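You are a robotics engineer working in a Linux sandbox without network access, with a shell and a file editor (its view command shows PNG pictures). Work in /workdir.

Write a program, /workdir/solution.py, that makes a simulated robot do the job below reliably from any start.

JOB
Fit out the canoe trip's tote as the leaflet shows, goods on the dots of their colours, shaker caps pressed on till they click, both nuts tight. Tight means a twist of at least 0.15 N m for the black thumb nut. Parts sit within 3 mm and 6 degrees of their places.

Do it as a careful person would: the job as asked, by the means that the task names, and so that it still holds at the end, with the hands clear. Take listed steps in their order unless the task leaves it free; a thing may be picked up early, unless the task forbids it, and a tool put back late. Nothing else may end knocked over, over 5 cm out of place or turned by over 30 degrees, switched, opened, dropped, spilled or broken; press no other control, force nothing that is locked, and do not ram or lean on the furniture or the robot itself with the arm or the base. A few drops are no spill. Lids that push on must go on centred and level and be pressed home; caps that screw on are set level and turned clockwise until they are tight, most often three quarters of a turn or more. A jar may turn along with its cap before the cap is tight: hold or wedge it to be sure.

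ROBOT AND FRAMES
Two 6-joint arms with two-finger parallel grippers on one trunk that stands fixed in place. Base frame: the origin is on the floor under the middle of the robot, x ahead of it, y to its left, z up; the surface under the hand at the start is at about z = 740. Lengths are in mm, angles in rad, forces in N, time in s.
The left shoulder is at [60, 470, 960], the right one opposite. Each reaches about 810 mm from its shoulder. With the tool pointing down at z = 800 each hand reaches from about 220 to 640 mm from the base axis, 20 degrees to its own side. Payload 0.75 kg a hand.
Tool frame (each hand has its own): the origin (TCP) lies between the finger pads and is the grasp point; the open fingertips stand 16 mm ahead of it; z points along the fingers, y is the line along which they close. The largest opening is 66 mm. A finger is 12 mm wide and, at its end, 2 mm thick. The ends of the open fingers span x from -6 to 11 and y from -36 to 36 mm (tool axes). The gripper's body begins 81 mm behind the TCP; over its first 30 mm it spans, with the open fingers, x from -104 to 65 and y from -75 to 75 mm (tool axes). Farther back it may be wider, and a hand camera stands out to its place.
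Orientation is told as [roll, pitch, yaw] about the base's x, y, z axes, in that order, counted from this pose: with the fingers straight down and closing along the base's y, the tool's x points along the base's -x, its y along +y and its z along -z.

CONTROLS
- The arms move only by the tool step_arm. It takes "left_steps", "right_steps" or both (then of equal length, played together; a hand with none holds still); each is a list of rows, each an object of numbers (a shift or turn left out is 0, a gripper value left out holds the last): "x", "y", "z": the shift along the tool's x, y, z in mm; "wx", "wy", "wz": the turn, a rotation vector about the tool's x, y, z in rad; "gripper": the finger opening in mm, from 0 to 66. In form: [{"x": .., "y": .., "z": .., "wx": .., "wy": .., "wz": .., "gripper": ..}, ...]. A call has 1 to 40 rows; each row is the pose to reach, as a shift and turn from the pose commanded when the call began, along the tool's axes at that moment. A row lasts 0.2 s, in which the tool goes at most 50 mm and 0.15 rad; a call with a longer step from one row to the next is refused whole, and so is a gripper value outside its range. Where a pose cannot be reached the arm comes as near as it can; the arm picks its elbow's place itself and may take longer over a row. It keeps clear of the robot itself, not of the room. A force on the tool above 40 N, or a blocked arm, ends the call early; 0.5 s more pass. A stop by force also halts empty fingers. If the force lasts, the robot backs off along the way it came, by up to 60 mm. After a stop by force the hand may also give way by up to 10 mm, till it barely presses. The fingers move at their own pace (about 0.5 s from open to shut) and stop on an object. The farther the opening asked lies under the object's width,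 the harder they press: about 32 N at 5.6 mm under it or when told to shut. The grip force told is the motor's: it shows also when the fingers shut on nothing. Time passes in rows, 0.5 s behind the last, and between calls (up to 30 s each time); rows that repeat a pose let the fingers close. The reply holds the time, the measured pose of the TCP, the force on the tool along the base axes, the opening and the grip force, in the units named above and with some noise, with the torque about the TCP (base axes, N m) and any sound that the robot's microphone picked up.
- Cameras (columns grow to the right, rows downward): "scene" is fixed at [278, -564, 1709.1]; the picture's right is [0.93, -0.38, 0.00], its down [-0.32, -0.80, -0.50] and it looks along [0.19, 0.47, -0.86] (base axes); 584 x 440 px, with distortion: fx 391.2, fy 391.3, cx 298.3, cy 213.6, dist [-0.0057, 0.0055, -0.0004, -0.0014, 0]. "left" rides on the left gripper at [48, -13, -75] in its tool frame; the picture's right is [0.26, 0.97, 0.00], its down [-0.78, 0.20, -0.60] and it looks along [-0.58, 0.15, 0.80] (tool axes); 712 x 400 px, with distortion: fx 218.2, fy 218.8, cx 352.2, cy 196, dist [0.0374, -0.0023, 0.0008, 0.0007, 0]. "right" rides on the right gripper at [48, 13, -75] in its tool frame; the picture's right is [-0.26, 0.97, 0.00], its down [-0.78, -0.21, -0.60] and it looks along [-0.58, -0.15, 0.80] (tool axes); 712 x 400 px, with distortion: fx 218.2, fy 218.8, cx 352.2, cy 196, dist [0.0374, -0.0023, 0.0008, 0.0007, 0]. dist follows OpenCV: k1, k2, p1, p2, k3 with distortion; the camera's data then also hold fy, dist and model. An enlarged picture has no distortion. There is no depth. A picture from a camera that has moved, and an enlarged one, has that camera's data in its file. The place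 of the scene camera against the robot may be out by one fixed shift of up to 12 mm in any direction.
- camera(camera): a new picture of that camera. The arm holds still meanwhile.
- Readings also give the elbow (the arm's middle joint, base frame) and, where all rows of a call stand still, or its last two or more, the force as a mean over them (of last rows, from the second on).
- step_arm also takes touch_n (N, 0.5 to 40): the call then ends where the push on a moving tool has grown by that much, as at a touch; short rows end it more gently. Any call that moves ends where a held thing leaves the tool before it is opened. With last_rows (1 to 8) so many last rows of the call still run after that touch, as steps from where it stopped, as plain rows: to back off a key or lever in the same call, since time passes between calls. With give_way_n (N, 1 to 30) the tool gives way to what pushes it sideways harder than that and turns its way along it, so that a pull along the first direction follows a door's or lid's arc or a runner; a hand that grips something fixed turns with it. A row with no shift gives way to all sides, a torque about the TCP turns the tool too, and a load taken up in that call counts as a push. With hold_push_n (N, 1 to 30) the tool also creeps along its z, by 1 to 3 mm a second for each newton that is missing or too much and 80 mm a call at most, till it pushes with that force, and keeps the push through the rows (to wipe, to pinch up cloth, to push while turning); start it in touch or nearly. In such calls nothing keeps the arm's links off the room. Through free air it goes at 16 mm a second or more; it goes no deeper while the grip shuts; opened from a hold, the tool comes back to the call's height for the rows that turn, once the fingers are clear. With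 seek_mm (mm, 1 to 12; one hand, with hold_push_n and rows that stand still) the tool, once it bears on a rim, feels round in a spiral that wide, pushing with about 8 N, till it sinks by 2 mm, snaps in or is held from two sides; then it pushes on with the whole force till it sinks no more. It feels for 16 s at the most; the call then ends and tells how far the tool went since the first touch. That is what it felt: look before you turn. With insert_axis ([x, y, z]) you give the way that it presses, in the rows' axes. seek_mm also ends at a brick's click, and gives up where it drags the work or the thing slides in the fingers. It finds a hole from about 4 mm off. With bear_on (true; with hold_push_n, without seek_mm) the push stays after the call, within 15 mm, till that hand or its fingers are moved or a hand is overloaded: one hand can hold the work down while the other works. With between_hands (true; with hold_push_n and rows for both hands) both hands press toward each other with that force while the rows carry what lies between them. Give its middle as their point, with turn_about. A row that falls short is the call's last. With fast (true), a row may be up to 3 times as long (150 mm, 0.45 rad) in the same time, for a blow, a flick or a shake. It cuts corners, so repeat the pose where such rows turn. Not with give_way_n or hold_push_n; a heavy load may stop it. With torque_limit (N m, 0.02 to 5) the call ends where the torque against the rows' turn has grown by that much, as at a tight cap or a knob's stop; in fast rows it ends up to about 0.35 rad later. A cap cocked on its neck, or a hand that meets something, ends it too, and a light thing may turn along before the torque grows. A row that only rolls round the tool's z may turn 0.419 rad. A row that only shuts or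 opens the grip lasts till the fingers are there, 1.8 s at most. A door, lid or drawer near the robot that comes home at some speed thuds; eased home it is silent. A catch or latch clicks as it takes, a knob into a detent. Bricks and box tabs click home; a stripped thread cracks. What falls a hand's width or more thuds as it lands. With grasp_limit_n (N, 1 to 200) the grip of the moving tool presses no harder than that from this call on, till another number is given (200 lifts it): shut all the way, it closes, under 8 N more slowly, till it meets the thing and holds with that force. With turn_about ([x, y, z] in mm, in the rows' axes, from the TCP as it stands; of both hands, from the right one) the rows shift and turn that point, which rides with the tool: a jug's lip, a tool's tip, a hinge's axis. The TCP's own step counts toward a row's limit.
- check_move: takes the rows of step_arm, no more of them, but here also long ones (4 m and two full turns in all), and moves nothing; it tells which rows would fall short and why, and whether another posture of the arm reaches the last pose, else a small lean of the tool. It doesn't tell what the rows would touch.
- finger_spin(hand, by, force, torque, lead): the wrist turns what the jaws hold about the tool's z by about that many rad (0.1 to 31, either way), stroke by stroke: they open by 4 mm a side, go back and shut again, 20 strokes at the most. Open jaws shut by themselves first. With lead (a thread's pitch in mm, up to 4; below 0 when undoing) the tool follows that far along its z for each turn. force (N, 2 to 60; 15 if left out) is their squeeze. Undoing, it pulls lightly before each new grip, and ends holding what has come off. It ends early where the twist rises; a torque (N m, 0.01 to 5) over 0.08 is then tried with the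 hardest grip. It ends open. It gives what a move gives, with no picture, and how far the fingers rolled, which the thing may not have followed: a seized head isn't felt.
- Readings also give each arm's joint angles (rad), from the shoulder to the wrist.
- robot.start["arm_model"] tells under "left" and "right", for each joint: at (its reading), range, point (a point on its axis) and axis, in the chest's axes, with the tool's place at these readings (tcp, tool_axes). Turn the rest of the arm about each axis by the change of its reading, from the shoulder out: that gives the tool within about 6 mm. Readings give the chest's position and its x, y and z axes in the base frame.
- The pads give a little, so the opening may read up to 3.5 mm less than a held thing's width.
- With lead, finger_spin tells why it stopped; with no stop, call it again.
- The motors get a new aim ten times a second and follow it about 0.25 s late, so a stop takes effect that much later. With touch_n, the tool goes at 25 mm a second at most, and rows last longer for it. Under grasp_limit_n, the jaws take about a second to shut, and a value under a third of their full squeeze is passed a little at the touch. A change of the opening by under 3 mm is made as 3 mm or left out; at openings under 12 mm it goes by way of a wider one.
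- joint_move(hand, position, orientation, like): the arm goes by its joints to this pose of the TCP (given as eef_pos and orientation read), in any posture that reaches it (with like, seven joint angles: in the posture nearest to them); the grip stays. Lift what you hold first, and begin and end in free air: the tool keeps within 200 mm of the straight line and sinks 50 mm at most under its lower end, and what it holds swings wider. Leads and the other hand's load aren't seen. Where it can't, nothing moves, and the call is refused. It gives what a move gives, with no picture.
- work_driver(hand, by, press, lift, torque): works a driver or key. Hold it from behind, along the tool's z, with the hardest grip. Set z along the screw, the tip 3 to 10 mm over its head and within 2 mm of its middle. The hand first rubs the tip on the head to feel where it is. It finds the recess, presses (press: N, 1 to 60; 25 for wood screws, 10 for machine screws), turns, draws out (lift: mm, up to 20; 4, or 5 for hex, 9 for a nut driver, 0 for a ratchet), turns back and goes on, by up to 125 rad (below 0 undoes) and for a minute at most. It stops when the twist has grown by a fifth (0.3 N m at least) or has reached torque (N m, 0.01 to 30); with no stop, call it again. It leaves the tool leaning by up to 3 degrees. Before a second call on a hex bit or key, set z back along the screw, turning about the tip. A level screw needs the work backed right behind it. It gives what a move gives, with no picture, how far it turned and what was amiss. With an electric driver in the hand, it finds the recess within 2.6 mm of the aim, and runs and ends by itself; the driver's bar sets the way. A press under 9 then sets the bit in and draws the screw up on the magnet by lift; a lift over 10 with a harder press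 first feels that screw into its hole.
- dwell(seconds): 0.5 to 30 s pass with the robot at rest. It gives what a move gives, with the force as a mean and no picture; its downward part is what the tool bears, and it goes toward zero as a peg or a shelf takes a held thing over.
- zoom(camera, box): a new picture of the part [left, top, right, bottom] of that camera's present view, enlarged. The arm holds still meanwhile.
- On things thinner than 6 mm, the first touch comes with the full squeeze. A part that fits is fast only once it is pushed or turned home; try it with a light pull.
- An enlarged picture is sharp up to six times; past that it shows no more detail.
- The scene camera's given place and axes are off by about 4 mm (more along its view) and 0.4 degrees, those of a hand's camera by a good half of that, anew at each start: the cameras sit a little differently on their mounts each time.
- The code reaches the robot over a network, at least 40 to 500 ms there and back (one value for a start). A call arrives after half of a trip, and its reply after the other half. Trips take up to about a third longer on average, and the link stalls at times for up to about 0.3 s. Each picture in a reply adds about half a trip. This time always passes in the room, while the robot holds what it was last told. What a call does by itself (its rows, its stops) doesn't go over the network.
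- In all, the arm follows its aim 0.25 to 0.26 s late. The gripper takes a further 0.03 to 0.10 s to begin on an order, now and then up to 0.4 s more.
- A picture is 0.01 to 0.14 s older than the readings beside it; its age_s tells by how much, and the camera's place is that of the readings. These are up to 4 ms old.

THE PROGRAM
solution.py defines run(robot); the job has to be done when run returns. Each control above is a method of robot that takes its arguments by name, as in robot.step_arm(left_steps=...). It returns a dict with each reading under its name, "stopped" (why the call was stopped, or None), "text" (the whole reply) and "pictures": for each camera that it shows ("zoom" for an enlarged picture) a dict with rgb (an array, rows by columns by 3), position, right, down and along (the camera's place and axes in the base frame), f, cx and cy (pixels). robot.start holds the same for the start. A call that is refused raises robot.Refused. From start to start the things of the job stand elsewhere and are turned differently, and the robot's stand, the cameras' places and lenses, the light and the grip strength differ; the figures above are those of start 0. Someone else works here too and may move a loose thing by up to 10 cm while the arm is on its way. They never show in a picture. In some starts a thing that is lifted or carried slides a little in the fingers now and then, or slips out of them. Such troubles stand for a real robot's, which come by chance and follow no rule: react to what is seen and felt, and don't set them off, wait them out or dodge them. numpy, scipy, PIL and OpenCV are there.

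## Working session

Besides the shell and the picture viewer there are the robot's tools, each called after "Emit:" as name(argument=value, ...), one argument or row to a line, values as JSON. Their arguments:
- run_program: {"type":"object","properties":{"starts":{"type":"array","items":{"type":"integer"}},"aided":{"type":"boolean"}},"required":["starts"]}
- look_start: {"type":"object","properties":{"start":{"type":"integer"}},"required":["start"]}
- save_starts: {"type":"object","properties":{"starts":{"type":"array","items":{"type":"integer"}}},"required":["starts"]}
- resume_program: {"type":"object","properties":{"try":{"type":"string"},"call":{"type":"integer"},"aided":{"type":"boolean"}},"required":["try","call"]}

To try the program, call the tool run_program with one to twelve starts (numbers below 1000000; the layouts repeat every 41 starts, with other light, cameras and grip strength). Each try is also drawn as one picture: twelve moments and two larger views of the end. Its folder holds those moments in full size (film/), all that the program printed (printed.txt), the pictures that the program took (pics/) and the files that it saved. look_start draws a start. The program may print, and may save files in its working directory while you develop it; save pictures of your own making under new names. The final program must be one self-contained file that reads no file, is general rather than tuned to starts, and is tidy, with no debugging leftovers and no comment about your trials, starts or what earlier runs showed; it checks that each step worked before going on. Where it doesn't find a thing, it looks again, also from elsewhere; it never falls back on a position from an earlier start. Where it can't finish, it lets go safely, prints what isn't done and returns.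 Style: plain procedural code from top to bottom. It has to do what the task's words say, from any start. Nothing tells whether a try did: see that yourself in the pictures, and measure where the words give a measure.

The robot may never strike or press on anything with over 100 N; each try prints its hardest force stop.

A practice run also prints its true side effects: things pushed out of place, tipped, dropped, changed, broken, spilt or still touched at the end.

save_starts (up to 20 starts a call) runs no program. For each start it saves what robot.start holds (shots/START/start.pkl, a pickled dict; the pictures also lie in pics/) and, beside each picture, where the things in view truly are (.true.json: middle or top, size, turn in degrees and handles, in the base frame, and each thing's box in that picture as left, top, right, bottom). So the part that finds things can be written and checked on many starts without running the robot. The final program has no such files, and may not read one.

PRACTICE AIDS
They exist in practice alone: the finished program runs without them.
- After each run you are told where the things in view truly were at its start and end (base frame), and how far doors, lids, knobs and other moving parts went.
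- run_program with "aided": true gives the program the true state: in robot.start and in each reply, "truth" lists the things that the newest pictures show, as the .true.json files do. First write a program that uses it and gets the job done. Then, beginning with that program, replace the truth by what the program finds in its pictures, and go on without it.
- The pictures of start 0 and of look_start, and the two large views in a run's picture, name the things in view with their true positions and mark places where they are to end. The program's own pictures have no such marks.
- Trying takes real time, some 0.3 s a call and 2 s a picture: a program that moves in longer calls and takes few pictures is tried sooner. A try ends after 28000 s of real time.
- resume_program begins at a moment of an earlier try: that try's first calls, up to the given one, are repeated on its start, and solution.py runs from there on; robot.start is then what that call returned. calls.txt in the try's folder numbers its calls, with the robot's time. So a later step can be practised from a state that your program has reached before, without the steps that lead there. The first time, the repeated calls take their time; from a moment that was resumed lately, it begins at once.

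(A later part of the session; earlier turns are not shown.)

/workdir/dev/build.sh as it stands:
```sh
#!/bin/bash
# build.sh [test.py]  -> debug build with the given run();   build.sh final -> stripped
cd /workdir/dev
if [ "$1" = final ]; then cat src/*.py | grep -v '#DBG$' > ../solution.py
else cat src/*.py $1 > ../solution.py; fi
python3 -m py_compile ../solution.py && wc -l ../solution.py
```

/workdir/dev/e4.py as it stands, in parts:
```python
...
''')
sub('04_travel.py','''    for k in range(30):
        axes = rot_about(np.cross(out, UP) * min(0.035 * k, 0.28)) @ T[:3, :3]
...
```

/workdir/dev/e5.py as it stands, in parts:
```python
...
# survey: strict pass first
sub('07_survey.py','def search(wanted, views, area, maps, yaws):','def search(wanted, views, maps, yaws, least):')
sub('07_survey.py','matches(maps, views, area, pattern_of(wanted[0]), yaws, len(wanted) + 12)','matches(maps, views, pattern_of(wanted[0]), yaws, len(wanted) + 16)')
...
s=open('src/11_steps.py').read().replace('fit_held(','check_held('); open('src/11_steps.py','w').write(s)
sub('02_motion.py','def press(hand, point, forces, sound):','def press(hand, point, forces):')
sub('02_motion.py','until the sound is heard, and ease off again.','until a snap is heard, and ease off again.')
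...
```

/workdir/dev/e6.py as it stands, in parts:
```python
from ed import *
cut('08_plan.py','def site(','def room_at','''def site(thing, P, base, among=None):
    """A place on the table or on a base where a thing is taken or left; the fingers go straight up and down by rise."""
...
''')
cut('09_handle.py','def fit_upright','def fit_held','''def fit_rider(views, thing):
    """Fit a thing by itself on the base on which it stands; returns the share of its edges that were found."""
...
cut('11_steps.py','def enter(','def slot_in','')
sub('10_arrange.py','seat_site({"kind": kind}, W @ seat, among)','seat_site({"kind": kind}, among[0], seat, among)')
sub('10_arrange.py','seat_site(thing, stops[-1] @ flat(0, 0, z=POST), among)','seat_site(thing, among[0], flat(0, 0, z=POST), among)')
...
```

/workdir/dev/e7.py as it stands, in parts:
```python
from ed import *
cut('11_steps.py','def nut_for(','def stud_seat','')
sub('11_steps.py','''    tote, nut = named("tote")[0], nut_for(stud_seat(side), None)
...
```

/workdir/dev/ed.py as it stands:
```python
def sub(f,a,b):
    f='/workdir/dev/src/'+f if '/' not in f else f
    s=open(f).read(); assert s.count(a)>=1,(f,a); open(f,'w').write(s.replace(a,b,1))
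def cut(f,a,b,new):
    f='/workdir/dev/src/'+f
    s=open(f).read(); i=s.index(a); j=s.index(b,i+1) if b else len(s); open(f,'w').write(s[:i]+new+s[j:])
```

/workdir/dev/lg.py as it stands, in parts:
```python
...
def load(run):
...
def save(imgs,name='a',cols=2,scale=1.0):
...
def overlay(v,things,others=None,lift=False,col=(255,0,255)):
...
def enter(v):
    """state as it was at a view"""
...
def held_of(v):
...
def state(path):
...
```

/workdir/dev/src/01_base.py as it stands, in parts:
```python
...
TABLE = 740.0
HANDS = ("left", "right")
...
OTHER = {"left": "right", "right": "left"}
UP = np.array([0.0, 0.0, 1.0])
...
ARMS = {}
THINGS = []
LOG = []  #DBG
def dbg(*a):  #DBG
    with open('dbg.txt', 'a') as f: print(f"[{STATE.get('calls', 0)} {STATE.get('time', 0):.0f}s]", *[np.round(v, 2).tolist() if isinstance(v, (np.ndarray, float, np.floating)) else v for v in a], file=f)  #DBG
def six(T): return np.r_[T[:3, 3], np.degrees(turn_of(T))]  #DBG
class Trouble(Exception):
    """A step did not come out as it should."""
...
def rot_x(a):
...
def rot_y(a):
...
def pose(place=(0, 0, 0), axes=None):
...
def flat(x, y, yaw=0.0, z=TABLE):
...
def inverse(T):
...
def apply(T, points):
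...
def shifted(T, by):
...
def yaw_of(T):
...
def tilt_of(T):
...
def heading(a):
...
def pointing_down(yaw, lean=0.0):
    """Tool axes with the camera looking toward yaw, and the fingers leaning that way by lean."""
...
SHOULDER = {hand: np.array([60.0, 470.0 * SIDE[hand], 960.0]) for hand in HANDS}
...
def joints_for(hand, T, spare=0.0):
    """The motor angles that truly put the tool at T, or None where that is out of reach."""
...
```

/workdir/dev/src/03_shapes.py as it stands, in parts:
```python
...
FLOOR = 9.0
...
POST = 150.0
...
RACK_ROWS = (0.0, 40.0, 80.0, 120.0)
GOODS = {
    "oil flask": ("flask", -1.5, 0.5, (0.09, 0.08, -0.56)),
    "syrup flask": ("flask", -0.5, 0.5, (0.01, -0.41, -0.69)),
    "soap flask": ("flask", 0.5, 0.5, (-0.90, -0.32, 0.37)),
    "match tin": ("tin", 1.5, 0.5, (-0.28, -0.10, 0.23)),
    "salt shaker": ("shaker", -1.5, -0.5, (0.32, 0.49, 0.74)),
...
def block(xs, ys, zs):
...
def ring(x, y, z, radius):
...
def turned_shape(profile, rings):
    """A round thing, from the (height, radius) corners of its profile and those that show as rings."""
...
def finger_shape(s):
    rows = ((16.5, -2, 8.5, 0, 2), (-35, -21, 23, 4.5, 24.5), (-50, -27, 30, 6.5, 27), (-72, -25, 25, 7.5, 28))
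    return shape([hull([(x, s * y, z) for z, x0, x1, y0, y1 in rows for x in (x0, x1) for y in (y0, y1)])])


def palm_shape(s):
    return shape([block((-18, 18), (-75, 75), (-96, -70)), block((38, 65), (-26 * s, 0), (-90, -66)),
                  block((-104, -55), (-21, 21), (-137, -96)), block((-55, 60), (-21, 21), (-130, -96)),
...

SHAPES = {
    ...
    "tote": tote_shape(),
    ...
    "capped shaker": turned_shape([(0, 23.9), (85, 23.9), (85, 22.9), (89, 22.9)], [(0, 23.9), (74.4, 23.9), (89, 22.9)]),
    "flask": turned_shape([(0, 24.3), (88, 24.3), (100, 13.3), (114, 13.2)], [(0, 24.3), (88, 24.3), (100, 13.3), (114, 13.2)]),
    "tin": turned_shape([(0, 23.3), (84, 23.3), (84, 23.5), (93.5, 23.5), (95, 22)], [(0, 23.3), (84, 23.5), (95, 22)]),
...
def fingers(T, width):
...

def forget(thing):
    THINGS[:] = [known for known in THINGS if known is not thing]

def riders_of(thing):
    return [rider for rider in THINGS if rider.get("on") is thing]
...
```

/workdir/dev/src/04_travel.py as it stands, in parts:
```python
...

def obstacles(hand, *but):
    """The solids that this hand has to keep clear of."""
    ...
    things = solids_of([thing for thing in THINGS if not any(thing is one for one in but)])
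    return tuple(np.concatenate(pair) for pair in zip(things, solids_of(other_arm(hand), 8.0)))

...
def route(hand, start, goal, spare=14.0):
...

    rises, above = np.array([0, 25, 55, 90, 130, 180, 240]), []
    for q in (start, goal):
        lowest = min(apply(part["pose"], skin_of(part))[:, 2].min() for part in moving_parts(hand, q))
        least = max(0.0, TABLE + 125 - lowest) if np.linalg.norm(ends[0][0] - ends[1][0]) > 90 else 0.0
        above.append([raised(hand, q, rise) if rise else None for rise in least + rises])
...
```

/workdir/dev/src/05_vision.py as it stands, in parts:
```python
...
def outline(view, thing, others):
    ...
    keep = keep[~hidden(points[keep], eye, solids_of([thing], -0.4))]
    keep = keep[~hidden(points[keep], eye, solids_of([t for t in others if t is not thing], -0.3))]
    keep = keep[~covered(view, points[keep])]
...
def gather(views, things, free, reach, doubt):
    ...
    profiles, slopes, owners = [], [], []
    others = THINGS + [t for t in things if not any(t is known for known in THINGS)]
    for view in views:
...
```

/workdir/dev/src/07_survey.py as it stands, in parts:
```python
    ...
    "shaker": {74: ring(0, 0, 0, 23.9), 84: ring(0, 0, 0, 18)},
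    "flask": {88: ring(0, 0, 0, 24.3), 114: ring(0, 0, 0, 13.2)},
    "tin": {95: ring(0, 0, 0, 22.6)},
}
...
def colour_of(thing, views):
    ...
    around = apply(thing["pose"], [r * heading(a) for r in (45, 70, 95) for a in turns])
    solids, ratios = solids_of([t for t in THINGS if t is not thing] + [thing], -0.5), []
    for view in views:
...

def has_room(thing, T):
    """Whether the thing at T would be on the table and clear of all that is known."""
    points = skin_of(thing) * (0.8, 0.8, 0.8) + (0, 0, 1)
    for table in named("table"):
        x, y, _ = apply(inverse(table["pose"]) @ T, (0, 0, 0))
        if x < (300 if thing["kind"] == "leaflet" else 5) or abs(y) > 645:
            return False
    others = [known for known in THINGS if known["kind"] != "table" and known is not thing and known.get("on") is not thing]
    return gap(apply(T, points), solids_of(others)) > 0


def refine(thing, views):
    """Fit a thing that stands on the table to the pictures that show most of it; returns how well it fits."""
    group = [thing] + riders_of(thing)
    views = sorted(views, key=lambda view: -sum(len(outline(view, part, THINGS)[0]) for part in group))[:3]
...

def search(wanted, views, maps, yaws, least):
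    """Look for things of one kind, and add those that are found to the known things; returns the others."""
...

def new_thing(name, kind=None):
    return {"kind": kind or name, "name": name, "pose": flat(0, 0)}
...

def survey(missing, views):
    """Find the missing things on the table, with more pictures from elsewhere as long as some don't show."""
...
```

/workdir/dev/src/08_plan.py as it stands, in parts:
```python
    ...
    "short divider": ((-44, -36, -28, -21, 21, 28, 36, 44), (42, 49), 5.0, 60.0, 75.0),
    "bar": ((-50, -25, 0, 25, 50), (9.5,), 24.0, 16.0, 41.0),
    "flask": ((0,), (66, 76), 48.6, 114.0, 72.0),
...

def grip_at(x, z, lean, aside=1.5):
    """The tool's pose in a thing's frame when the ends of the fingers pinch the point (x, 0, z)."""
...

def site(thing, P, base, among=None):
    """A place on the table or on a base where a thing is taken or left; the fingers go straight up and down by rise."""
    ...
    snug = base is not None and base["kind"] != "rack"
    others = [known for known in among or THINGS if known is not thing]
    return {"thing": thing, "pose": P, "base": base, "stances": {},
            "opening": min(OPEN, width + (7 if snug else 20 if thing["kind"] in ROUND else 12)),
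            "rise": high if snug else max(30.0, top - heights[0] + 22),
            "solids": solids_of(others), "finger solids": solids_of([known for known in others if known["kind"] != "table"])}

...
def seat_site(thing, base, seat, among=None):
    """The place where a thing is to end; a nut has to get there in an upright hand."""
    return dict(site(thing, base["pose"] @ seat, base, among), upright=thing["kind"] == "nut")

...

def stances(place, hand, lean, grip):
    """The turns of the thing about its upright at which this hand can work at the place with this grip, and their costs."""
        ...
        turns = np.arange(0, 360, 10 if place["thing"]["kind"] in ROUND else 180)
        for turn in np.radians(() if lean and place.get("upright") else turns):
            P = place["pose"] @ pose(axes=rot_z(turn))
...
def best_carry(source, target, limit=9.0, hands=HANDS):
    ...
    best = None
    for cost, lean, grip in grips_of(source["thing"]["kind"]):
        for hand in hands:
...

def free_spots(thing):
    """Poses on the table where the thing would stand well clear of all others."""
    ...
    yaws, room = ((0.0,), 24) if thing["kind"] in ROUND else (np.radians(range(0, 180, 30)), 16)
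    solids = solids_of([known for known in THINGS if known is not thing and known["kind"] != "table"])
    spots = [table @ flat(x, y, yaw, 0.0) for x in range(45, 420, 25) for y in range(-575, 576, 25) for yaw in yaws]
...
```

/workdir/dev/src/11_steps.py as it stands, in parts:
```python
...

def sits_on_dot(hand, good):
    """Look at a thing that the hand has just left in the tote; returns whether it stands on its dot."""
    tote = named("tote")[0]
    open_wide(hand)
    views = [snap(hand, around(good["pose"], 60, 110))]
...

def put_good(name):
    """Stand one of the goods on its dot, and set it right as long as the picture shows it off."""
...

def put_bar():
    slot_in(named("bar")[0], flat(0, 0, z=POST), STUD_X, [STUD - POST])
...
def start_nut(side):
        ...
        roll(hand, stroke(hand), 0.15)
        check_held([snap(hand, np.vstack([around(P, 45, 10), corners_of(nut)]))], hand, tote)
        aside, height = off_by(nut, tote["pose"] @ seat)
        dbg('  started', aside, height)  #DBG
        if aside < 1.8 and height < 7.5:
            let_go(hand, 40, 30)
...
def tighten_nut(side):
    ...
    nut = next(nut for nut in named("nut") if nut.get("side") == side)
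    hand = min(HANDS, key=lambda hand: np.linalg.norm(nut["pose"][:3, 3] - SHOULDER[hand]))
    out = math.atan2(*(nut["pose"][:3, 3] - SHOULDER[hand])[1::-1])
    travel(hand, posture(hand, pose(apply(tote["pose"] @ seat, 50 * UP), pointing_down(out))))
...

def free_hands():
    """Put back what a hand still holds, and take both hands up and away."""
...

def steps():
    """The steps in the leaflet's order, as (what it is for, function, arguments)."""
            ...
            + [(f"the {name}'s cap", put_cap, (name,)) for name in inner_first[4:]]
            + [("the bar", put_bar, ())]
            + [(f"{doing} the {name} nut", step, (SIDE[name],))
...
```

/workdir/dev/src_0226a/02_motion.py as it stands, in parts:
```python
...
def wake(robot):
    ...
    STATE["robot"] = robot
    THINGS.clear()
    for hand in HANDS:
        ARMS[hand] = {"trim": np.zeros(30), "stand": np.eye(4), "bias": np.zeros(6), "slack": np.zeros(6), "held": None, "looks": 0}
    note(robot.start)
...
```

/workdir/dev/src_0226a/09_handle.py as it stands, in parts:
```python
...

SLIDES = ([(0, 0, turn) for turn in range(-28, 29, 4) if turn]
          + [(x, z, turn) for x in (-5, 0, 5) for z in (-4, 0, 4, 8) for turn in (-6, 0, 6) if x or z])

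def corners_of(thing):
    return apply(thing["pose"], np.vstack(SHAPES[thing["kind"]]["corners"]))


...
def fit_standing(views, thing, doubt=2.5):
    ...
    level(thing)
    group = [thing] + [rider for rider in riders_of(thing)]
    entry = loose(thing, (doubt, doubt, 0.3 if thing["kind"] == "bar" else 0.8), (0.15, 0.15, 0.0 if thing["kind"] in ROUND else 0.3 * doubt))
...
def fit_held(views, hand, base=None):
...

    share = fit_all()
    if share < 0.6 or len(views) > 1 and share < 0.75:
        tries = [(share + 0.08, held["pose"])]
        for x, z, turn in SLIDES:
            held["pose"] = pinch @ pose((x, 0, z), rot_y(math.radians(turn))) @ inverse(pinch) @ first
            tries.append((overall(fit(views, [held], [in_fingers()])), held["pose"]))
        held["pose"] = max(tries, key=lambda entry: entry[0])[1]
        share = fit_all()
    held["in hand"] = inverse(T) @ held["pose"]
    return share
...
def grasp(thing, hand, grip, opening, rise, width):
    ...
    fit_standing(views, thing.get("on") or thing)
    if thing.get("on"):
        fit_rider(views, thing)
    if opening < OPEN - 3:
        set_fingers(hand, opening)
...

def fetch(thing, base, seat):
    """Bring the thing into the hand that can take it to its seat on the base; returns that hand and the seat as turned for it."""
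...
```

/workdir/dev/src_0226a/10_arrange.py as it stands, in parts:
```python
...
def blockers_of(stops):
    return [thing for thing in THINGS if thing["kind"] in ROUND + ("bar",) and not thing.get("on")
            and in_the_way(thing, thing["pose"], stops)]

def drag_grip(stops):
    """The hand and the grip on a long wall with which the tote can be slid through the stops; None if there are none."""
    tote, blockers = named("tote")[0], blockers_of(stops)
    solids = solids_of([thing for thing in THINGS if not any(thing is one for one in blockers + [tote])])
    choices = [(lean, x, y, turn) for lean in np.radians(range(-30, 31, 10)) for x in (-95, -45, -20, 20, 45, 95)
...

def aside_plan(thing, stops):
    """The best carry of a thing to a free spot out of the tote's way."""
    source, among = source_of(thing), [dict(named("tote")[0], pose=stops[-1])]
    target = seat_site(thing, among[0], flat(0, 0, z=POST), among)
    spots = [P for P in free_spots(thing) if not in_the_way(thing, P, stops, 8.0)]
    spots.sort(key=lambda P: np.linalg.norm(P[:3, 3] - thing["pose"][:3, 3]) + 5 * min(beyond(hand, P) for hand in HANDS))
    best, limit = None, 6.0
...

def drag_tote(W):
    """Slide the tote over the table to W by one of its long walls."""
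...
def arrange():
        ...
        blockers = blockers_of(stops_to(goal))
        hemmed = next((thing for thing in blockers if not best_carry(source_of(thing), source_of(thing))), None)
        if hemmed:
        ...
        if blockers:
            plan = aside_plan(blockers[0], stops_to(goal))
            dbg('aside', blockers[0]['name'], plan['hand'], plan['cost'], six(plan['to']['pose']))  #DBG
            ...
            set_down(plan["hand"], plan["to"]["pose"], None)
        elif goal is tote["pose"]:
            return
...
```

View /workdir/pics/a.png

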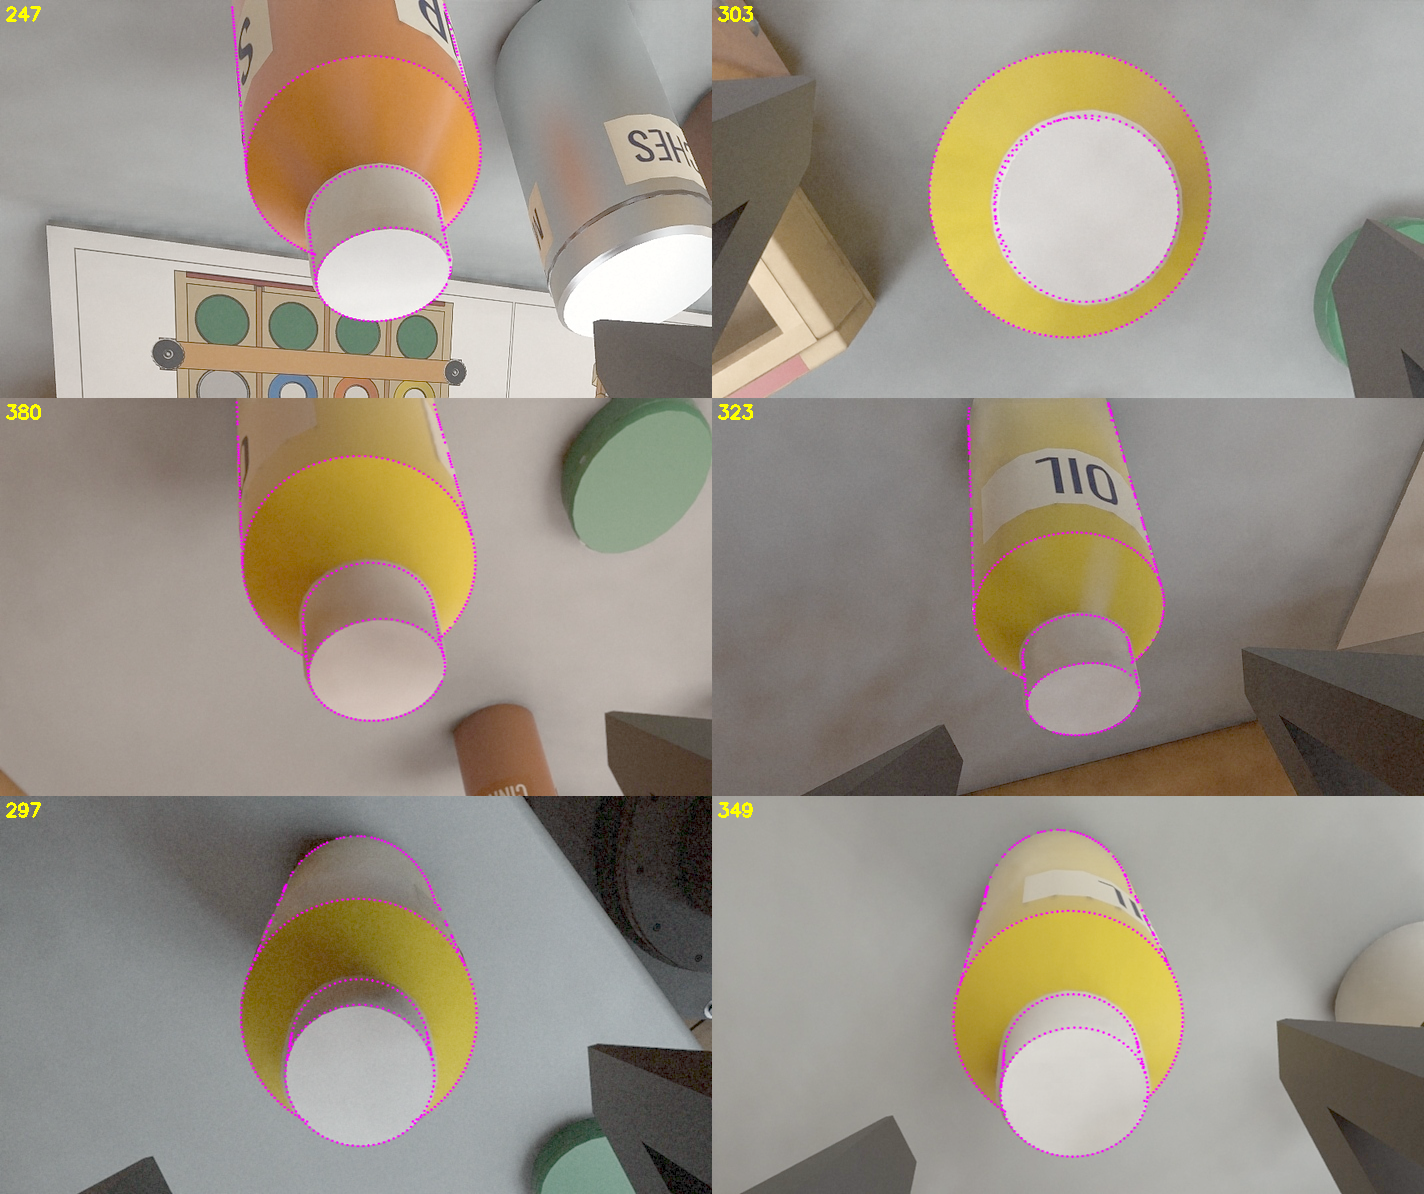

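```bash
cd /workdir/dev; cat > t6.py <<'E'
from lg import *
S.dbg=lambda *a:None
data=pickle.load(open('flaskviews.pkl','rb'))
def ev(p):
    rb,zs,zc,rc,zk,rt,zt=p
    SHAPES['flask']=turned_shape([(0,rb),(zs,rb),(zc,rc),(zk,rc),(zt,rt)],[(0,rb),(zs,rb),(zc,rc),(zt,rt)]+[(zk,rc)]*CH)
    t=[]
    for v,n in data:
        enter(v); g=named(n)[0]; level(g)
        t.append(overall(fit([v],[g],[loose(g,(2.5,2.5,0.8),(0.15,0.15,0))])))
    return np.mean(t)
CH=0
p=[24.3,88,100,13.85,113,13.2,114]; best=ev(p); print(best)
for r in range(2):
    for i,st in enumerate((0.12,0.4,0.4,0.12,0.5,0.2,0.3)):
        for d in (1,-1):
            while True:
                q=list(p); q[i]=round(q[i]+d*st,2)
                if q[4]>=q[6]: break
                e=ev(q)
                if e>best+0.001: best,p=e,q
                else: break
    print(best,p,flush=True)
CH=1; print(ev(p))
E
time python3 t6.py
```

```text
0.7025772139512491
0.7703820948050697 [24.3, 88, 99.6, 13.97, 113, 13.0, 113.7]
0.7778705497153814 [24.3, 87.6, 99.6, 13.97, 113, 13.0, 113.4]
0.6798538203191802
real	0m26.457s
user	0m50.558s
sys	0m1.789s
```

```bash
cd /workdir/dev; cat > t6.py <<'E'
from lg import *
import re
S.dbg=lambda *a:None
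D={}
for s in (7,8,9,10,12,11):
    L,V=load(f'039_start{s}')
    for l in open(f'/workdir/runs/039_start{s}/dbg.txt'):
        m=re.match(r'\[(\d+) \d+s\]\s+fit (\w+ shaker|match tin|cap) .*',l)
        if m and int(m[1]) in V:
            v=V[int(m[1])]; enter(v); g=min(named(m[2]),key=lambda t:np.linalg.norm(t['pose'][:3,3]-v['tool'][:3,3]))
            if not g.get('on'): D.setdefault(g['kind'],[]).append((v,m[2]))
def opt(kind,make,p,steps):
    data=D[kind][:24]
    def ev(p):
        SHAPES[kind]=turned_shape(*make(*p)); t=[]
        for v,n in data:
            enter(v); g=min(named(n),key=lambda t:np.linalg.norm(t['pose'][:3,3]-v['tool'][:3,3])); level(g)
            t.append(overall(fit([v],[g],[loose(g,(2.5,2.5,0.8),(0.15,0.15,0))])))
        return np.mean(t)
    best=ev(p); print(kind,len(data),best,p)
    for r in range(2):
        for i,st in enumerate(steps):
            for d in (1,-1):
                while st:
                    q=list(p); q[i]=round(q[i]+d*st,2); e=ev(q)
                    if e>best+0.002: best,p=e,q
                    else: break
    print('  ->',best,p,flush=True)
opt('shaker',lambda rb,zs,rn,zt,rt:([(0,rb),(zs,rb),(zs,rn),(zt-1,rn),(zt,rt)],[(0,rb),(zs,rb),(zs,rn),(zt,rt)]),[23.9,73.8,18,84,18],(.12,.3,.15,.3,.2))
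opt('tin',lambda rb,zs,rl,zk,zt,rt:([(0,rb),(zs,rb),(zs,rl),(zk,rl),(zt,rt)],[(0,rb),(zs,rl),(zt,rt)]),[23.3,84,23.5,93.5,95,22],(.12,.4,.15,0,.3,.2))
opt('cap',lambda rb,zs,rt,zt:([(0,rb),(zs,rb),(zs,rt),(zt,rt)],[(0,rb),(zt,rt)]),[23.8,10,22.9,14],(.12,.5,.15,.3))
E
time python3 t6.py
```

```text
shaker 24 0.677600551196723 [23.9, 73.8, 18, 84, 18]
  -> 0.6845282699733884 [24.02, 73.8, 18, 84, 18]
tin 9 0.6565282200981062 [23.3, 84, 23.5, 93.5, 95, 22]
  -> 0.6877071637774266 [23.18, 83.2, 23.5, 93.5, 95, 22]
cap 24 0.6547190646077482 [23.8, 10, 22.9, 14]
  -> 0.6692893882316823 [23.8, 10.5, 22.9, 14.3]
real	0m37.783s
user	1m11.559s
sys	0m1.651s
```

```bash
cd /workdir/dev; ls ../runs/039_start12/film | head -20; ls ../runs/039_start12/pics | tail -4; cat ../runs/039_start12/printed.txt | tail -5; grep -n "on dot" ../runs/039_start{7,8,9,10,12}/dbg.txt | awk '{print $NF}' | sort -n | tr '\n' ' '
```

```text
00_0s.png
01_55s.png
02_112s.png
03_213s.png
04_338s.png
05_534s.png
06_817s.png
07_1007s.png
08_1238s.png
09_1541s.png
10_1896s.png
11_2229s.png
983_zoom.json
983_zoom.png
992_zoom.json
992_zoom.png
Mishap: the oil flask doesn't stay on its dot.
0.08 0.09 0.1 0.16 0.16 0.2 0.26 0.4 0.4 0.41 0.42 0.43 0.43 0.46 0.49 0.5 0.56 0.56 0.56 0.58 0.59 0.6 0.61 0.62 0.65 0.67 0.7 0.72 0.73 0.73 0.77 0.77 0.79 0.79 0.8 0.83 0.86 0.87 0.89 0.91 0.93 0.94 0.96 1.01 1.01 1.02 1.03 1.05 1.08 1.15 1.21 1.24 1.27 1.33 1.37 1.51 1.6 1.64 1.66 1.82 2.01 2.21 3.23 3.95 4.16 4.18 4.37 4.41 5.01 5.09 
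```

```bash
cd /workdir/dev; cp -r src src_1226b; cat > e1.py <<'E'
from ed import *
# shapes
sub('03_shapes.py','''turned_shape([(0, 24.3), (88, 24.3), (100, 13.3), (114, 13.2)], [(0, 24.3), (88, 24.3), (100, 13.3), (114, 13.2)])''',
 '''turned_shape([(0, 24.3), (87.8, 24.3), (99.8, 14), (112.7, 14), (113.7, 13)],
                          [(0, 24.3), (87.8, 24.3), (99.8, 14), (113.7, 13)])''')
sub('03_shapes.py','(-72, -25, 25, 7.5, 28))','(-81, -25, 25, 7.5, 28))')
sub('03_shapes.py','block((-18, 18), (-75, 75), (-96, -70))','block((-18, 18), (-75, 75), (-96, -80))')
sub('01_base.py','THINGS = []\n','THINGS = []\nMISSING = []\n')
sub('02_motion.py','    THINGS.clear()\n','    THINGS.clear()\n    MISSING.clear()\n')
cut('03_shapes.py','def forget(thing):','def riders_of','''def all_but(things, *left_out):
    return [thing for thing in things if not any(thing is one for one in left_out)]


def forget(thing):
    THINGS[:] = all_but(THINGS, thing)


''')
cut('04_travel.py','def obstacles(hand, *but):','    return tuple(','''def obstacles(hand):
    """The solids that this hand has to keep clear of."""
    things = solids_of(all_but(THINGS, ARMS[hand]["held"]))
''')
sub('04_travel.py','''    rises, above = np.array([0, 25, 55, 90, 130, 180, 240]), []
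''','''    rises, above = np.array([0, 25, 55, 90, 130, 180, 240]), []
    ceiling = TABLE + (125 if ARMS[hand]["held"] is None else 160)
''')
sub('04_travel.py','max(0.0, TABLE + 125 - lowest)','max(0.0, ceiling - lowest)')
sub('05_vision.py','solids_of([t for t in others if t is not thing], -0.3)','solids_of(all_but(others, thing), -0.3)')
sub('05_vision.py','THINGS + [t for t in things if not any(t is known for known in THINGS)]','THINGS + all_but(things, *THINGS)')
sub('07_survey.py','solids_of([t for t in THINGS if t is not thing] + [thing], -0.5)','solids_of(all_but(THINGS, thing) + [thing], -0.5)')

# survey
cut('07_survey.py','def has_room(','def refine(','''def has_room(thing, T):
    """Whether the thing at T would rest on the table or on something known, and be clear of all else."""
    for table in named("table"):
        x, y, _ = apply(inverse(table["pose"]) @ T, (0, 0, 0))
        if x < (300 if thing["kind"] == "leaflet" else 5) or abs(y) > 645:
            return False
    solids = solids_of(all_but(THINGS, thing, *named("table"), *riders_of(thing)))
    return (gap(apply(T, 0.8 * skin_of(thing) + UP), solids) > 0
            and (T[2, 3] < TABLE + 1 or gap(apply(T, [-2 * UP]), solids) < 0))


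''')
cut('07_survey.py','def search(','def new_thing(','''def search(kind, views, maps, least, floor):
    """Look for the missing things of one kind at that height over the table; those that are found become known."""
    wanted, found = [thing for thing in MISSING if thing["kind"] == kind], []
    most, step = YAWS[kind]
    yaws = yaw_of(wanted[0]["pose"]) + np.radians(np.arange(-most, most + step / 2, step))
    pattern = {z + floor: rows for z, rows in pattern_of(wanted[0]).items()}
    for score, T in matches(maps, views, pattern, yaws, len(wanted) + 24):
        T = shifted(T, floor * UP)
        if score > least and len(found) < len(wanted) + 2 and (kind == "table" or has_room(wanted[0], T)):
            misses = [0.0] * len(wanted)
            if kind in ROUND and not floor:
                colour = colour_of({"kind": kind, "pose": T}, views)
                misses = [colour_miss(thing["name"], colour) for thing in wanted]
            found.append((T, [score - 0.6 * max(0.0, miss - 0.15) for miss in misses]))
    scores = np.array([row for _, row in found]).reshape(-1, len(wanted))
    dbg('    search', kind, floor, scores.max(1, initial=0))  #DBG
    for row, column in zip(*linear_sum_assignment(scores, maximize=True)):
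        if scores[row, column] > least:
            thing = wanted[column]
            put(thing, found[row][0])
            thing["on"] = named("tote")[0] if floor else None
            THINGS.append(thing)
            MISSING[:] = all_but(MISSING, thing)
            refine(thing, views)


''')
cut('07_survey.py','def survey(missing, views):',None,'''def survey(views):
    """Find the missing things on the table or in the tote, with more pictures from elsewhere while some don't show."""
    for attempt in range(3):
        views, maps = views + (survey_views(attempt) if attempt else []), {}
        for least in (0.52, 0.36):
            for kind in YAWS:
                floors = [0.0]
                if kind in ROUND and named("tote") and riders_of(named("tote")[0]):
                    floors += {round(P[2, 3] - TABLE) for P in perches()} if kind in ("cap", "nut") else [FLOOR]
                for floor in floors:
                    if any(thing["kind"] == kind for thing in MISSING):
                        search(kind, views, maps, least, floor)
        if not MISSING:
            return
    raise Trouble("not to be found: " + ", ".join(thing["name"] for thing in MISSING))


def find_all():
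    """Find everything that the job needs, and what stands around it."""
    rack = new_thing("rack")
    for y in RACK_ROWS:
        THINGS.append(dict(new_thing("short divider" if y else "long divider"), on=rack, pose=flat(0, y, z=TABLE + 8)))
    MISSING.extend([new_thing("table"), new_thing("leaflet"), rack, new_thing("bar")])
    MISSING.extend(new_thing(name, kind) for name, (kind, *_) in GOODS.items())
    MISSING.extend(new_thing(name) for name in ["cap"] * 4 + ["nut"] * 2)
    survey(survey_views(0))


def loose_things():
    return [thing for thing in THINGS if thing["kind"] in ROUND + ("bar",) and not thing.get("on")]


def find_again():
    """Find anew all that stands loose on the table, or has left the fingers."""
    views = survey_views(0)
    MISSING.extend(loose_things())
    THINGS[:] = all_but(THINGS, *MISSING)
    for thing in named("tote") + named("rack"):
        if (thing["kind"] == "tote" or riders_of(thing)) and refine(thing, views) < 0.4:
            MISSING.append(thing)
            forget(thing)
    survey(views)


''')
sub('07_survey.py','''"tin": {95: ring(0, 0, 0, 22.6)},''','''"capped shaker": {89: ring(0, 0, 0, 23.2)},
    "tin": {95: ring(0, 0, 0, 22.6)},''')
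sub('07_survey.py','114: ring(0, 0, 0, 13.2)}','114: ring(0, 0, 0, 13.7)}')

# plan
sub('08_plan.py','"bar": ((-50, -25, 0, 25, 50),','"bar": ((-110, -80, -50, -25, 0, 25, 50, 80, 110),')
cut('08_plan.py','def grip_at(','def site(','''def grip_at(x, z, lean, aside=1.5, cant=0.0):
    """The tool's pose in a thing's frame when the ends of the fingers pinch the point (x, 0, z)."""
    return pose((x, 0, z), rot_x(cant) @ pointing_down(0.0, lean)) @ pose((-aside, 0, -10))


def grips_of(kind):
    """The ways to hold a kind of thing, with their costs, the best first; the bar may be held canted where it is hemmed in."""
    places, heights, *_ = HOLDS[kind]
    grips = []
    for lean in np.unique(np.concatenate([LEANS, -LEANS])):
        for x in places:
            for z in heights:
                for cant in (0.0, -0.2, 0.2) if kind == "bar" and abs(lean) < 0.5 else (0.0,):
                    low = max(z, 2.0 + 6.5 * math.cos(lean) + 7 * abs(math.sin(lean))) + 12 * abs(cant)
                    grips.append(((lean / 0.6) ** 2 + (x / 90) ** 2 + (z - heights[0]) / 100 + 10 * abs(cant),
                                  grip_at(x, low, lean, 0.0 if kind == "nut" else 1.5, cant)))
    return sorted(grips, key=lambda grip: grip[0])


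''')
sub('08_plan.py','others = [known for known in among or THINGS if known is not thing]','others = all_but(among or THINGS, thing)')
sub('08_plan.py','''    """The place where a thing is to end; a nut has to get there in an upright hand."""
    return dict(site(thing, base["pose"] @ seat, base, among), upright=thing["kind"] == "nut")''',
'''    """The place where a thing is to end; it has to get there in a hand that isn't canted, a nut in an upright one."""
    return dict(site(thing, base["pose"] @ seat, base, among), level=[0, 1] if thing["kind"] == "nut" else [1])''')
sub('08_plan.py','''    return {"thing": thing, "pose": P, "base": base, "stances": {},''','''    return {"thing": thing, "pose": P, "base": base, "stances": {}, "level": [],''')
sub('08_plan.py','def stances(place, hand, lean, grip):','def stances(place, hand, grip):')
sub('08_plan.py','() if lean and place.get("upright") else turns','() if (np.abs(grip[2, place["level"]]) > 0.01).any() else turns')
sub('08_plan.py','for cost, lean, grip in grips_of','for cost, grip in grips_of')
for k in range(3): 
    s=open('src/08_plan.py').read().replace('hand, lean, grip)','hand, grip)'); open('src/08_plan.py','w').write(s)
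sub('08_plan.py','''solids_of([known for known in THINGS if known is not thing and known["kind"] != "table"])''','solids_of(all_but(THINGS, thing, *named("table")))')
sub('08_plan.py','''solids_of([known for known in others if known["kind"] != "table"])''','solids_of(all_but(others, *named("table")))')
sub('08_plan.py','def free_spots(thing):','''def can_take(thing, *without):
    """Whether a hand can lift the thing from where it is, if need be with some others gone."""
    place = site(thing, thing["pose"], thing.get("on"), all_but(THINGS, *without))
    return best_carry(place, place) is not None


def free_spots(thing):''')

# handle
sub('09_handle.py','''    share = fit_all()
    if share < 0.6 or len(views) > 1 and share < 0.75:
        tries = [(share + 0.08, held["pose"])]
        for x, z, turn in SLIDES:
            held["pose"] = pinch @ pose((x, 0, z), rot_y(math.radians(turn))) @ inverse(pinch) @ first
            tries.append((overall(fit(views, [held], [in_fingers()])), held["pose"]))
        held["pose"] = max(tries, key=lambda entry: entry[0])[1]
        share = fit_all()
''','''    def best_of(poses):
        tries = []
        for held["pose"] in poses:
            tries.append((overall(fit(views, [held], [in_fingers()])), held["pose"]))
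        return max(tries, key=lambda entry: entry[0])

    share = fit_all()
    if share < 0.6 or len(views) > 1 and share < 0.75:
        tries = [(share + 0.1, held["pose"])]
        room = HOLDS[held["kind"]][3] - apply(inverse(first), pinch[:3, 3])[2]
        sunk = best_of([first @ pose(-depth * UP) for depth in np.arange(0, max(room, 0) + 5, 3.0)])[1]
        for start in (first, sunk):
            tries.append(best_of([pinch @ slide @ inverse(pinch) @ start for slide in SLIDES]))
        held["pose"] = max(tries, key=lambda entry: entry[0])[1]
        share = fit_all()
''')
cut('09_handle.py','SLIDES = (','\n\ndef corners_of','''SLIDES = ([pose(axes=rot_y(turn)) for turn in np.radians(range(-28, 29, 4))]
          + [pose((x, 0, z), rot_y(turn)) for x in (-5, 0, 5) for z in (-4, 0, 4, 8) for turn in (-0.1, 0, 0.1) if x or z])
''')
sub('09_handle.py','group = [thing] + [rider for rider in riders_of(thing)]','group = [thing] + riders_of(thing)')
sub('09_handle.py','''    if thing.get("on"):
        fit_rider(views, thing)
''','''    if thing.get("on") and fit_rider(views, thing) < 0.25 and thing["kind"] in ROUND:
        thing["on"] = None
        raise Trouble(f"the {thing['name']} isn't where it was")
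''')
cut('09_handle.py','def fetch(',None,'')

# arrange
sub('10_arrange.py','''    return [thing for thing in THINGS if thing["kind"] in ROUND + ("bar",) and not thing.get("on")
            and in_the_way(thing, thing["pose"], stops)]''','''    return [thing for thing in loose_things() if in_the_way(thing, thing["pose"], stops)]''')
sub('10_arrange.py','''    tote, blockers = named("tote")[0], blockers_of(stops)
    solids = solids_of([thing for thing in THINGS if not any(thing is one for one in blockers + [tote])])''','''    tote = named("tote")[0]
    solids = solids_of(all_but(THINGS, tote, *blockers_of(stops)))''')
sub('10_arrange.py','''def aside_plan(thing, stops):
    """The best carry of a thing to a free spot out of the tote's way."""
    source, among = source_of(thing), [dict(named("tote")[0], pose=stops[-1])]
    target = seat_site(thing, among[0], flat(0, 0, z=POST), among)
    spots = [P for P in free_spots(thing) if not in_the_way(thing, P, stops, 8.0)]
''','''def aside_plan(thing, stops, neighbours):
    """The best carry of a thing to a free spot out of the tote's way and far from the neighbours."""
    source, among = source_of(thing), [dict(named("tote")[0], pose=stops[-1])]
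    target = seat_site(thing, among[0], flat(0, 0, z=POST), among)
    spots = [P for P in free_spots(thing) if not in_the_way(thing, P, stops, 8.0)
             and all(np.linalg.norm(P[:3, 3] - other["pose"][:3, 3]) > 250 for other in neighbours)]
''')
sub('10_arrange.py','def drag_tote(W):','''def move_aside(thing, stops, *neighbours):
    plan = aside_plan(thing, stops, neighbours)
    dbg('aside', thing['name'], plan['hand'], plan['cost'], six(plan['grip']), six(plan['to']['pose']))  #DBG
    take(thing, plan)
    set_down(plan["hand"], plan["to"]["pose"], None)


def drag_tote(W):''')
sub('10_arrange.py','if not best_carry(source_of(thing), source_of(thing))), None)','if not can_take(thing)), None)')
cut('10_arrange.py','            plan = aside_plan(blockers[0]','        elif goal is','            move_aside(blockers[0], stops_to(goal))\n')
s=open('src/10_arrange.py').read().rstrip('\n')+'''


# ---------------------------------------------------------------- bringing loose things within reach

def rake_plan(thing):
    """A carry of the bar to the side of a far thing, and the shift of the bar that pushes it toward a shoulder."""
    bar, place = named("bar")[0], thing["pose"][:3, 3]
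    source, solids = source_of(bar), solids_of(all_but(THINGS, thing, bar, *named("table")))

    def distance(point):
        return min(np.linalg.norm((point - SHOULDER[hand])[:2]) for hand in HANDS)

    sweeps = [(max(690.0, distance(place + length * heading(yaw))) + 0.1 * length, yaw, length)
              for yaw in np.radians(range(0, 360, 5)) for length in (50, 90, 130, 170)]
    for cost, yaw, length in sorted(sweeps):
        if cost > distance(place) - 10:
            break
        for side in (-1, 1):
            first = flat(*place[:2], yaw + math.pi / 2, TABLE + 4) @ pose((115 * side, 52, 0))
            shifts = np.linspace(0, length + 16, 9)[:, None] * heading(yaw)
            swept = np.vstack([apply(first, skin_of(bar)), apply(thing["pose"], skin_of(thing))])
            beside = site(bar, first, None)
            plan = min(gap(swept + shift, solids) for shift in shifts) > 12 and best_carry(source, beside)
            if plan:
                path = [joints_for(plan["hand"], shifted(plan["to"]["pose"] @ plan["grip"], shift), 0.02) for shift in shifts]
                if all(q is not None and room_at(beside, plan["hand"], q) > 4.5 for q in path):
                    return plan, shifts[-1]
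    raise Trouble(f"no hand can reach the {thing['name']}")


def rake(thing):
    """Sweep a thing that stands beyond the hands' reach nearer with the bar."""
    bar = named("bar")[0]
    plan, shift = rake_plan(thing)
    hand, P = plan["hand"], plan["to"]["pose"]
    dbg('rake', hand, plan['cost'], six(plan['grip']), six(P), shift)  #DBG
    take(bar, plan)
    travel(hand, posture(hand, over(hand, P, 30)))
    check_held([snap(hand, corners_of(bar), 15)], hand, None)
    for by in (0 * shift, shift, shift * (1 - 20 / np.linalg.norm(shift))):
        if not glide(hand, over(hand, shifted(P, by), 0), 5.0):
            raise Trouble("the bar was stopped in its sweep")
        dbg('    raked', six(inverse(shifted(P, by)) @ bar['pose']), ARMS[hand]['force'])  #DBG
    thing["pose"] = shifted(thing["pose"], shift * (1 - 16 / np.linalg.norm(shift)))
    lift(hand, 30)
    free_hands()
    find_again()


def make_way(thing):
    """Where no hand can carry a thing: lay the bar elsewhere, move a neighbour aside, or rake the thing nearer."""
    stops = stops_to(named("tote")[0]["pose"])
    if can_take(thing):
        if thing["kind"] != "bar":
            raise Trouble(f"no hand can bring the {thing['name']} to its place")
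        return move_aside(thing, stops)
    for other in all_but(loose_things(), thing):
        if np.linalg.norm(other["pose"][:3, 3] - thing["pose"][:3, 3]) < 250 and can_take(thing, other) and can_take(other):
            return move_aside(other, stops, thing)
    if thing["kind"] not in ROUND or thing.get("on") or named("bar")[0].get("on"):
        raise Trouble(f"no hand can reach the {thing['name']}")
    rake(thing)


def fetch(thing, base, seat):
    """Bring the thing into the hand that can take it to its seat on the base; returns that hand and the seat as turned for it."""
    for _ in range(7):
        target = seat_site(thing, base, seat)
        plan = next_carry(thing, target)
        if plan is None:
            make_way(thing)
            continue
        dbg('plan', thing['name'], plan['hand'], plan['cost'], 180 - math.degrees(tilt_of(plan['grip'])), plan['onto'] is not target, plan['to']['pose'][:3, 3])  #DBG
        turned = inverse(base["pose"]) @ plan["to"]["pose"]
        take(thing, plan)
        if plan["onto"] is target:
            return plan["hand"], turned
        set_down(plan["hand"], plan["to"]["pose"], plan["onto"]["base"])
    raise Trouble(f"the {thing['name']} doesn't get to its place")


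'''
open('src/10_arrange.py','w').write(s)

# free hands -> handle
cut('11_steps.py','def free_hands():','def steps():','')
s=open('src/09_handle.py').read().rstrip('\n')+'''


def put_back(hand):
    """Stand the held thing where it was taken, or else on the nearest free spot that the hand reaches."""
    thing = ARMS[hand]["held"]
    fit_held([snap(hand, corners_of(thing), 15)], hand)
    spots = sorted(free_spots(thing), key=lambda P: np.linalg.norm(P[:3, 3] - thing["pose"][:3, 3]))
    for P, base in [thing["home"]] + [(P, None) for P in spots]:
        found = stances(site(thing, P, base), hand, inverse(thing["in hand"]))
        if found:
            return set_down(hand, min(found, key=lambda stance: stance["cost"])["pose"], base)
    set_down(hand, *thing["home"])


def free_hands():
    """Put back what a hand still holds, and take both hands up and away."""
    for hand in HANDS:
        arm = ARMS[hand]
        held = arm["held"]
        if held is not None and "home" in held:
            if arm["width"] > 2:
                put_back(hand)
            elif "divider" in held["kind"]:
                held["pose"], held["on"] = held["home"]
        arm["held"] = None
        if arm["width"] < OPEN - 3:
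            set_fingers(hand, min(OPEN, arm["width"] + 10))
        higher = raised(hand, arm["q"], 60.0)
        if higher is not None and tool(hand)[2, 3] < TABLE + 230:
            sweep(hand, [higher], 15.0)
        open_wide(hand)
    for hand in HANDS:
        park(hand)


'''
open('src/09_handle.py','w').write(s)

# steps
cut('11_steps.py','def sits_on_dot(','def put_good(','''def sits_on_dot(hand, good, within=1.9):
    """Look at a thing in the tote, from elsewhere if it doesn't show well; returns whether it stands on its dot."""
    tote = named("tote")[0]
    open_wide(hand)
    for attempt in range(2):
        if attempt or np.linalg.norm(tool(hand)[:3, 3] - good["pose"][:3, 3]) > 220:
            watch(hand, around(good["pose"], 25, 90) + 50 * UP, UP, 220.0 - 30 * attempt)
        views = [snap(hand, around(good["pose"], 60, 110))]
        fit_standing(views, tote)
        if fit_rider(views, good) >= 0.4:
            dbg('  on dot', good['name'], off_by(good, tote['pose'] @ dot_of(good))[0])  #DBG
            return off_by(good, tote["pose"] @ dot_of(good))[0] < within
    good["on"] = None
    raise Trouble(f"the {good['name']} doesn't show in the tote")


''')
sub('11_steps.py','def put_bar():','''def nearest_hand(thing):
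    return min(HANDS, key=lambda hand: np.linalg.norm(thing["pose"][:3, 3] - SHOULDER[hand]))


def check_goods():
    """Before the bar shuts them in, look at all goods once more and set right any that has left its dot."""
    for good in sorted((named(name)[0] for name in GOODS), key=lambda good: good["pose"][1, 3]):
        hand = nearest_hand(good)
        park(OTHER[hand])
        if not good["on"] or not sits_on_dot(hand, good, 2.2):
            put_good(good["name"])


def put_bar():''')
sub('11_steps.py','''    hand = min(HANDS, key=lambda hand: np.linalg.norm(nut["pose"][:3, 3] - SHOULDER[hand]))
''','''    hand = nearest_hand(nut)
''')
sub('11_steps.py','''+ [("the bar", put_bar, ())]''','''+ [("the check of the goods", check_goods, ()), ("the bar", put_bar, ())]''')
E
python3 e1.py && ./build.sh ulib.py; grep -n "lean, grip\|upright\b" src/*.py | head; tail -3 src/07_survey.py src/08_plan.py | cat -A | cut -c1-60
```

```text
2373 ../solution.py
src/04_travel.py:57:    """Joint angles along the line from a to b, with the wrist turned so that a held thing stays upright."""
src/08_plan.py:54:    """The place where a thing is to end; it has to get there in a hand that isn't canted, a nut in an upright one."""
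src/08_plan.py:65:    """The turns of the thing about its upright at which this hand can work at the place with this grip, and their costs."""
src/08_plan.py:128:    """How far a place lies outside the ring in which the hand works upright."""tail: option used in invalid context -- 3
```

```bash
cd /workdir/dev; cat > e2.py <<'E'
from ed import *
sub('11_steps.py','''        check_held([snap(hand, np.vstack([around(P, 45, 10), corners_of(nut)]))], hand, tote)
''','''        shows = fit_held([snap(hand, np.vstack([around(P, 45, 10), corners_of(nut)]))], hand, tote) >= 0.4
''')
sub('11_steps.py','if aside < 1.8 and height < 7.5:','if shows and aside < 1.8 and height < 7.5:')
E
python3 e2.py; ./build.sh ulib.py; cat > t1.py <<'E'
from lg import *
import time
ims=[]
for run,c in (('039_start1',464),('039_start5',356),('039_start12',398),('039_start12',376)):
    L,V=load(run); v=V[c]; enter(v)
    h=held_of(v); h['pose']=v['tool']@h['in hand']; ARMS[v['hand']]['held']=h
    t=time.time(); fit_held([v],v['hand'],named('tote')[0]); print(time.time()-t)
    ims.append(overlay(v,[h],THINGS,lift=True))
save(ims,'a',2,0.8)
state('039_start11/k17')
for h in HANDS: ARMS[h]['q']=parking(h)
bar=named('bar')[0]; tote=named('tote')[0]
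p=next_carry(bar,seat_site(bar,tote,flat(0,0,z=POST))); print(p and (p['hand'],p['cost'],six(p['grip'])))
import glob
for s in (2,14):
    f=sorted(glob.glob(f'/workdir/runs/039_start{s}/trouble*.pkl'))[-1]; print(f)
    state(f[14:-4])
    for h in HANDS: ARMS[h]['q']=parking(h)
    g=named('salt shaker')[0]; t=time.time(); print(can_take(g),g['pose'][:3,3])
    try:
        p,sh=rake_plan(g); print(time.time()-t,p['hand'],p['cost'],six(p['grip']).round(),six(p['to']['pose']).round(),sh)
    except Trouble as e: print(time.time()-t,e)
E
python3 t1.py
```

```text
2373 ../solution.py
    held chili shaker [0.23, 328.0] 0.72 slid [1.53, -0.17, 0.93, 0.07, -0.11, -0.03] base [-0.31, 0.09, 0.37, 0.04, 0.03, 0.01]
    held chili shaker [0.73, 339.0] 0.75 slid [10.98, -0.14, 26.5, 0.52, -0.25, -0.16] base [0.06, -0.03, 0.27, -0.02, -0.04, 0.0]
3.8200955390930176
    held oil flask [0.29, 258.0] 0.89 slid [2.06, -0.09, 1.28, -0.02, 0.43, -0.01] base [0.59, -0.15, -0.07, -0.03, 0.23, -0.07]
    held oil flask [0.86, 204.0] 0.87 slid [-0.65, -0.6, 31.34, 1.51, -0.14, 0.15] base [-0.05, 0.01, -0.25, -0.03, 0.26, 0.01]
3.186094284057617
    held oil flask [0.74, 281.0] 0.77 slid [-0.09, 0.17, 0.63, -0.25, 0.88, -0.05] base [-0.12, 0.39, 0.72, -0.21, 0.11, 0.01]
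0.1603090763092041
    held oil flask [0.72, 273.0] 0.75 slid [0.09, 0.24, 0.65, 0.54, 0.03, 0.12] base [0.3, -0.04, 0.44, -0.24, 0.15, 0.04]
0.16147375106811523
('left', np.float64(0.6067294139032866), array([-23.5,   0. ,  19.5,   0. , 180. ,   0. ]))
/workdir/runs/039_start2/trouble682.pkl
False [ 810.93293376 -126.92410292  739.98510779]
1.731933832168579 no hand can reach the salt shaker
/workdir/runs/039_start14/trouble662.pkl
False [ 803.81163111 -276.19066551  739.99372001]
0.7010107040405273 no hand can reach the salt shaker
```

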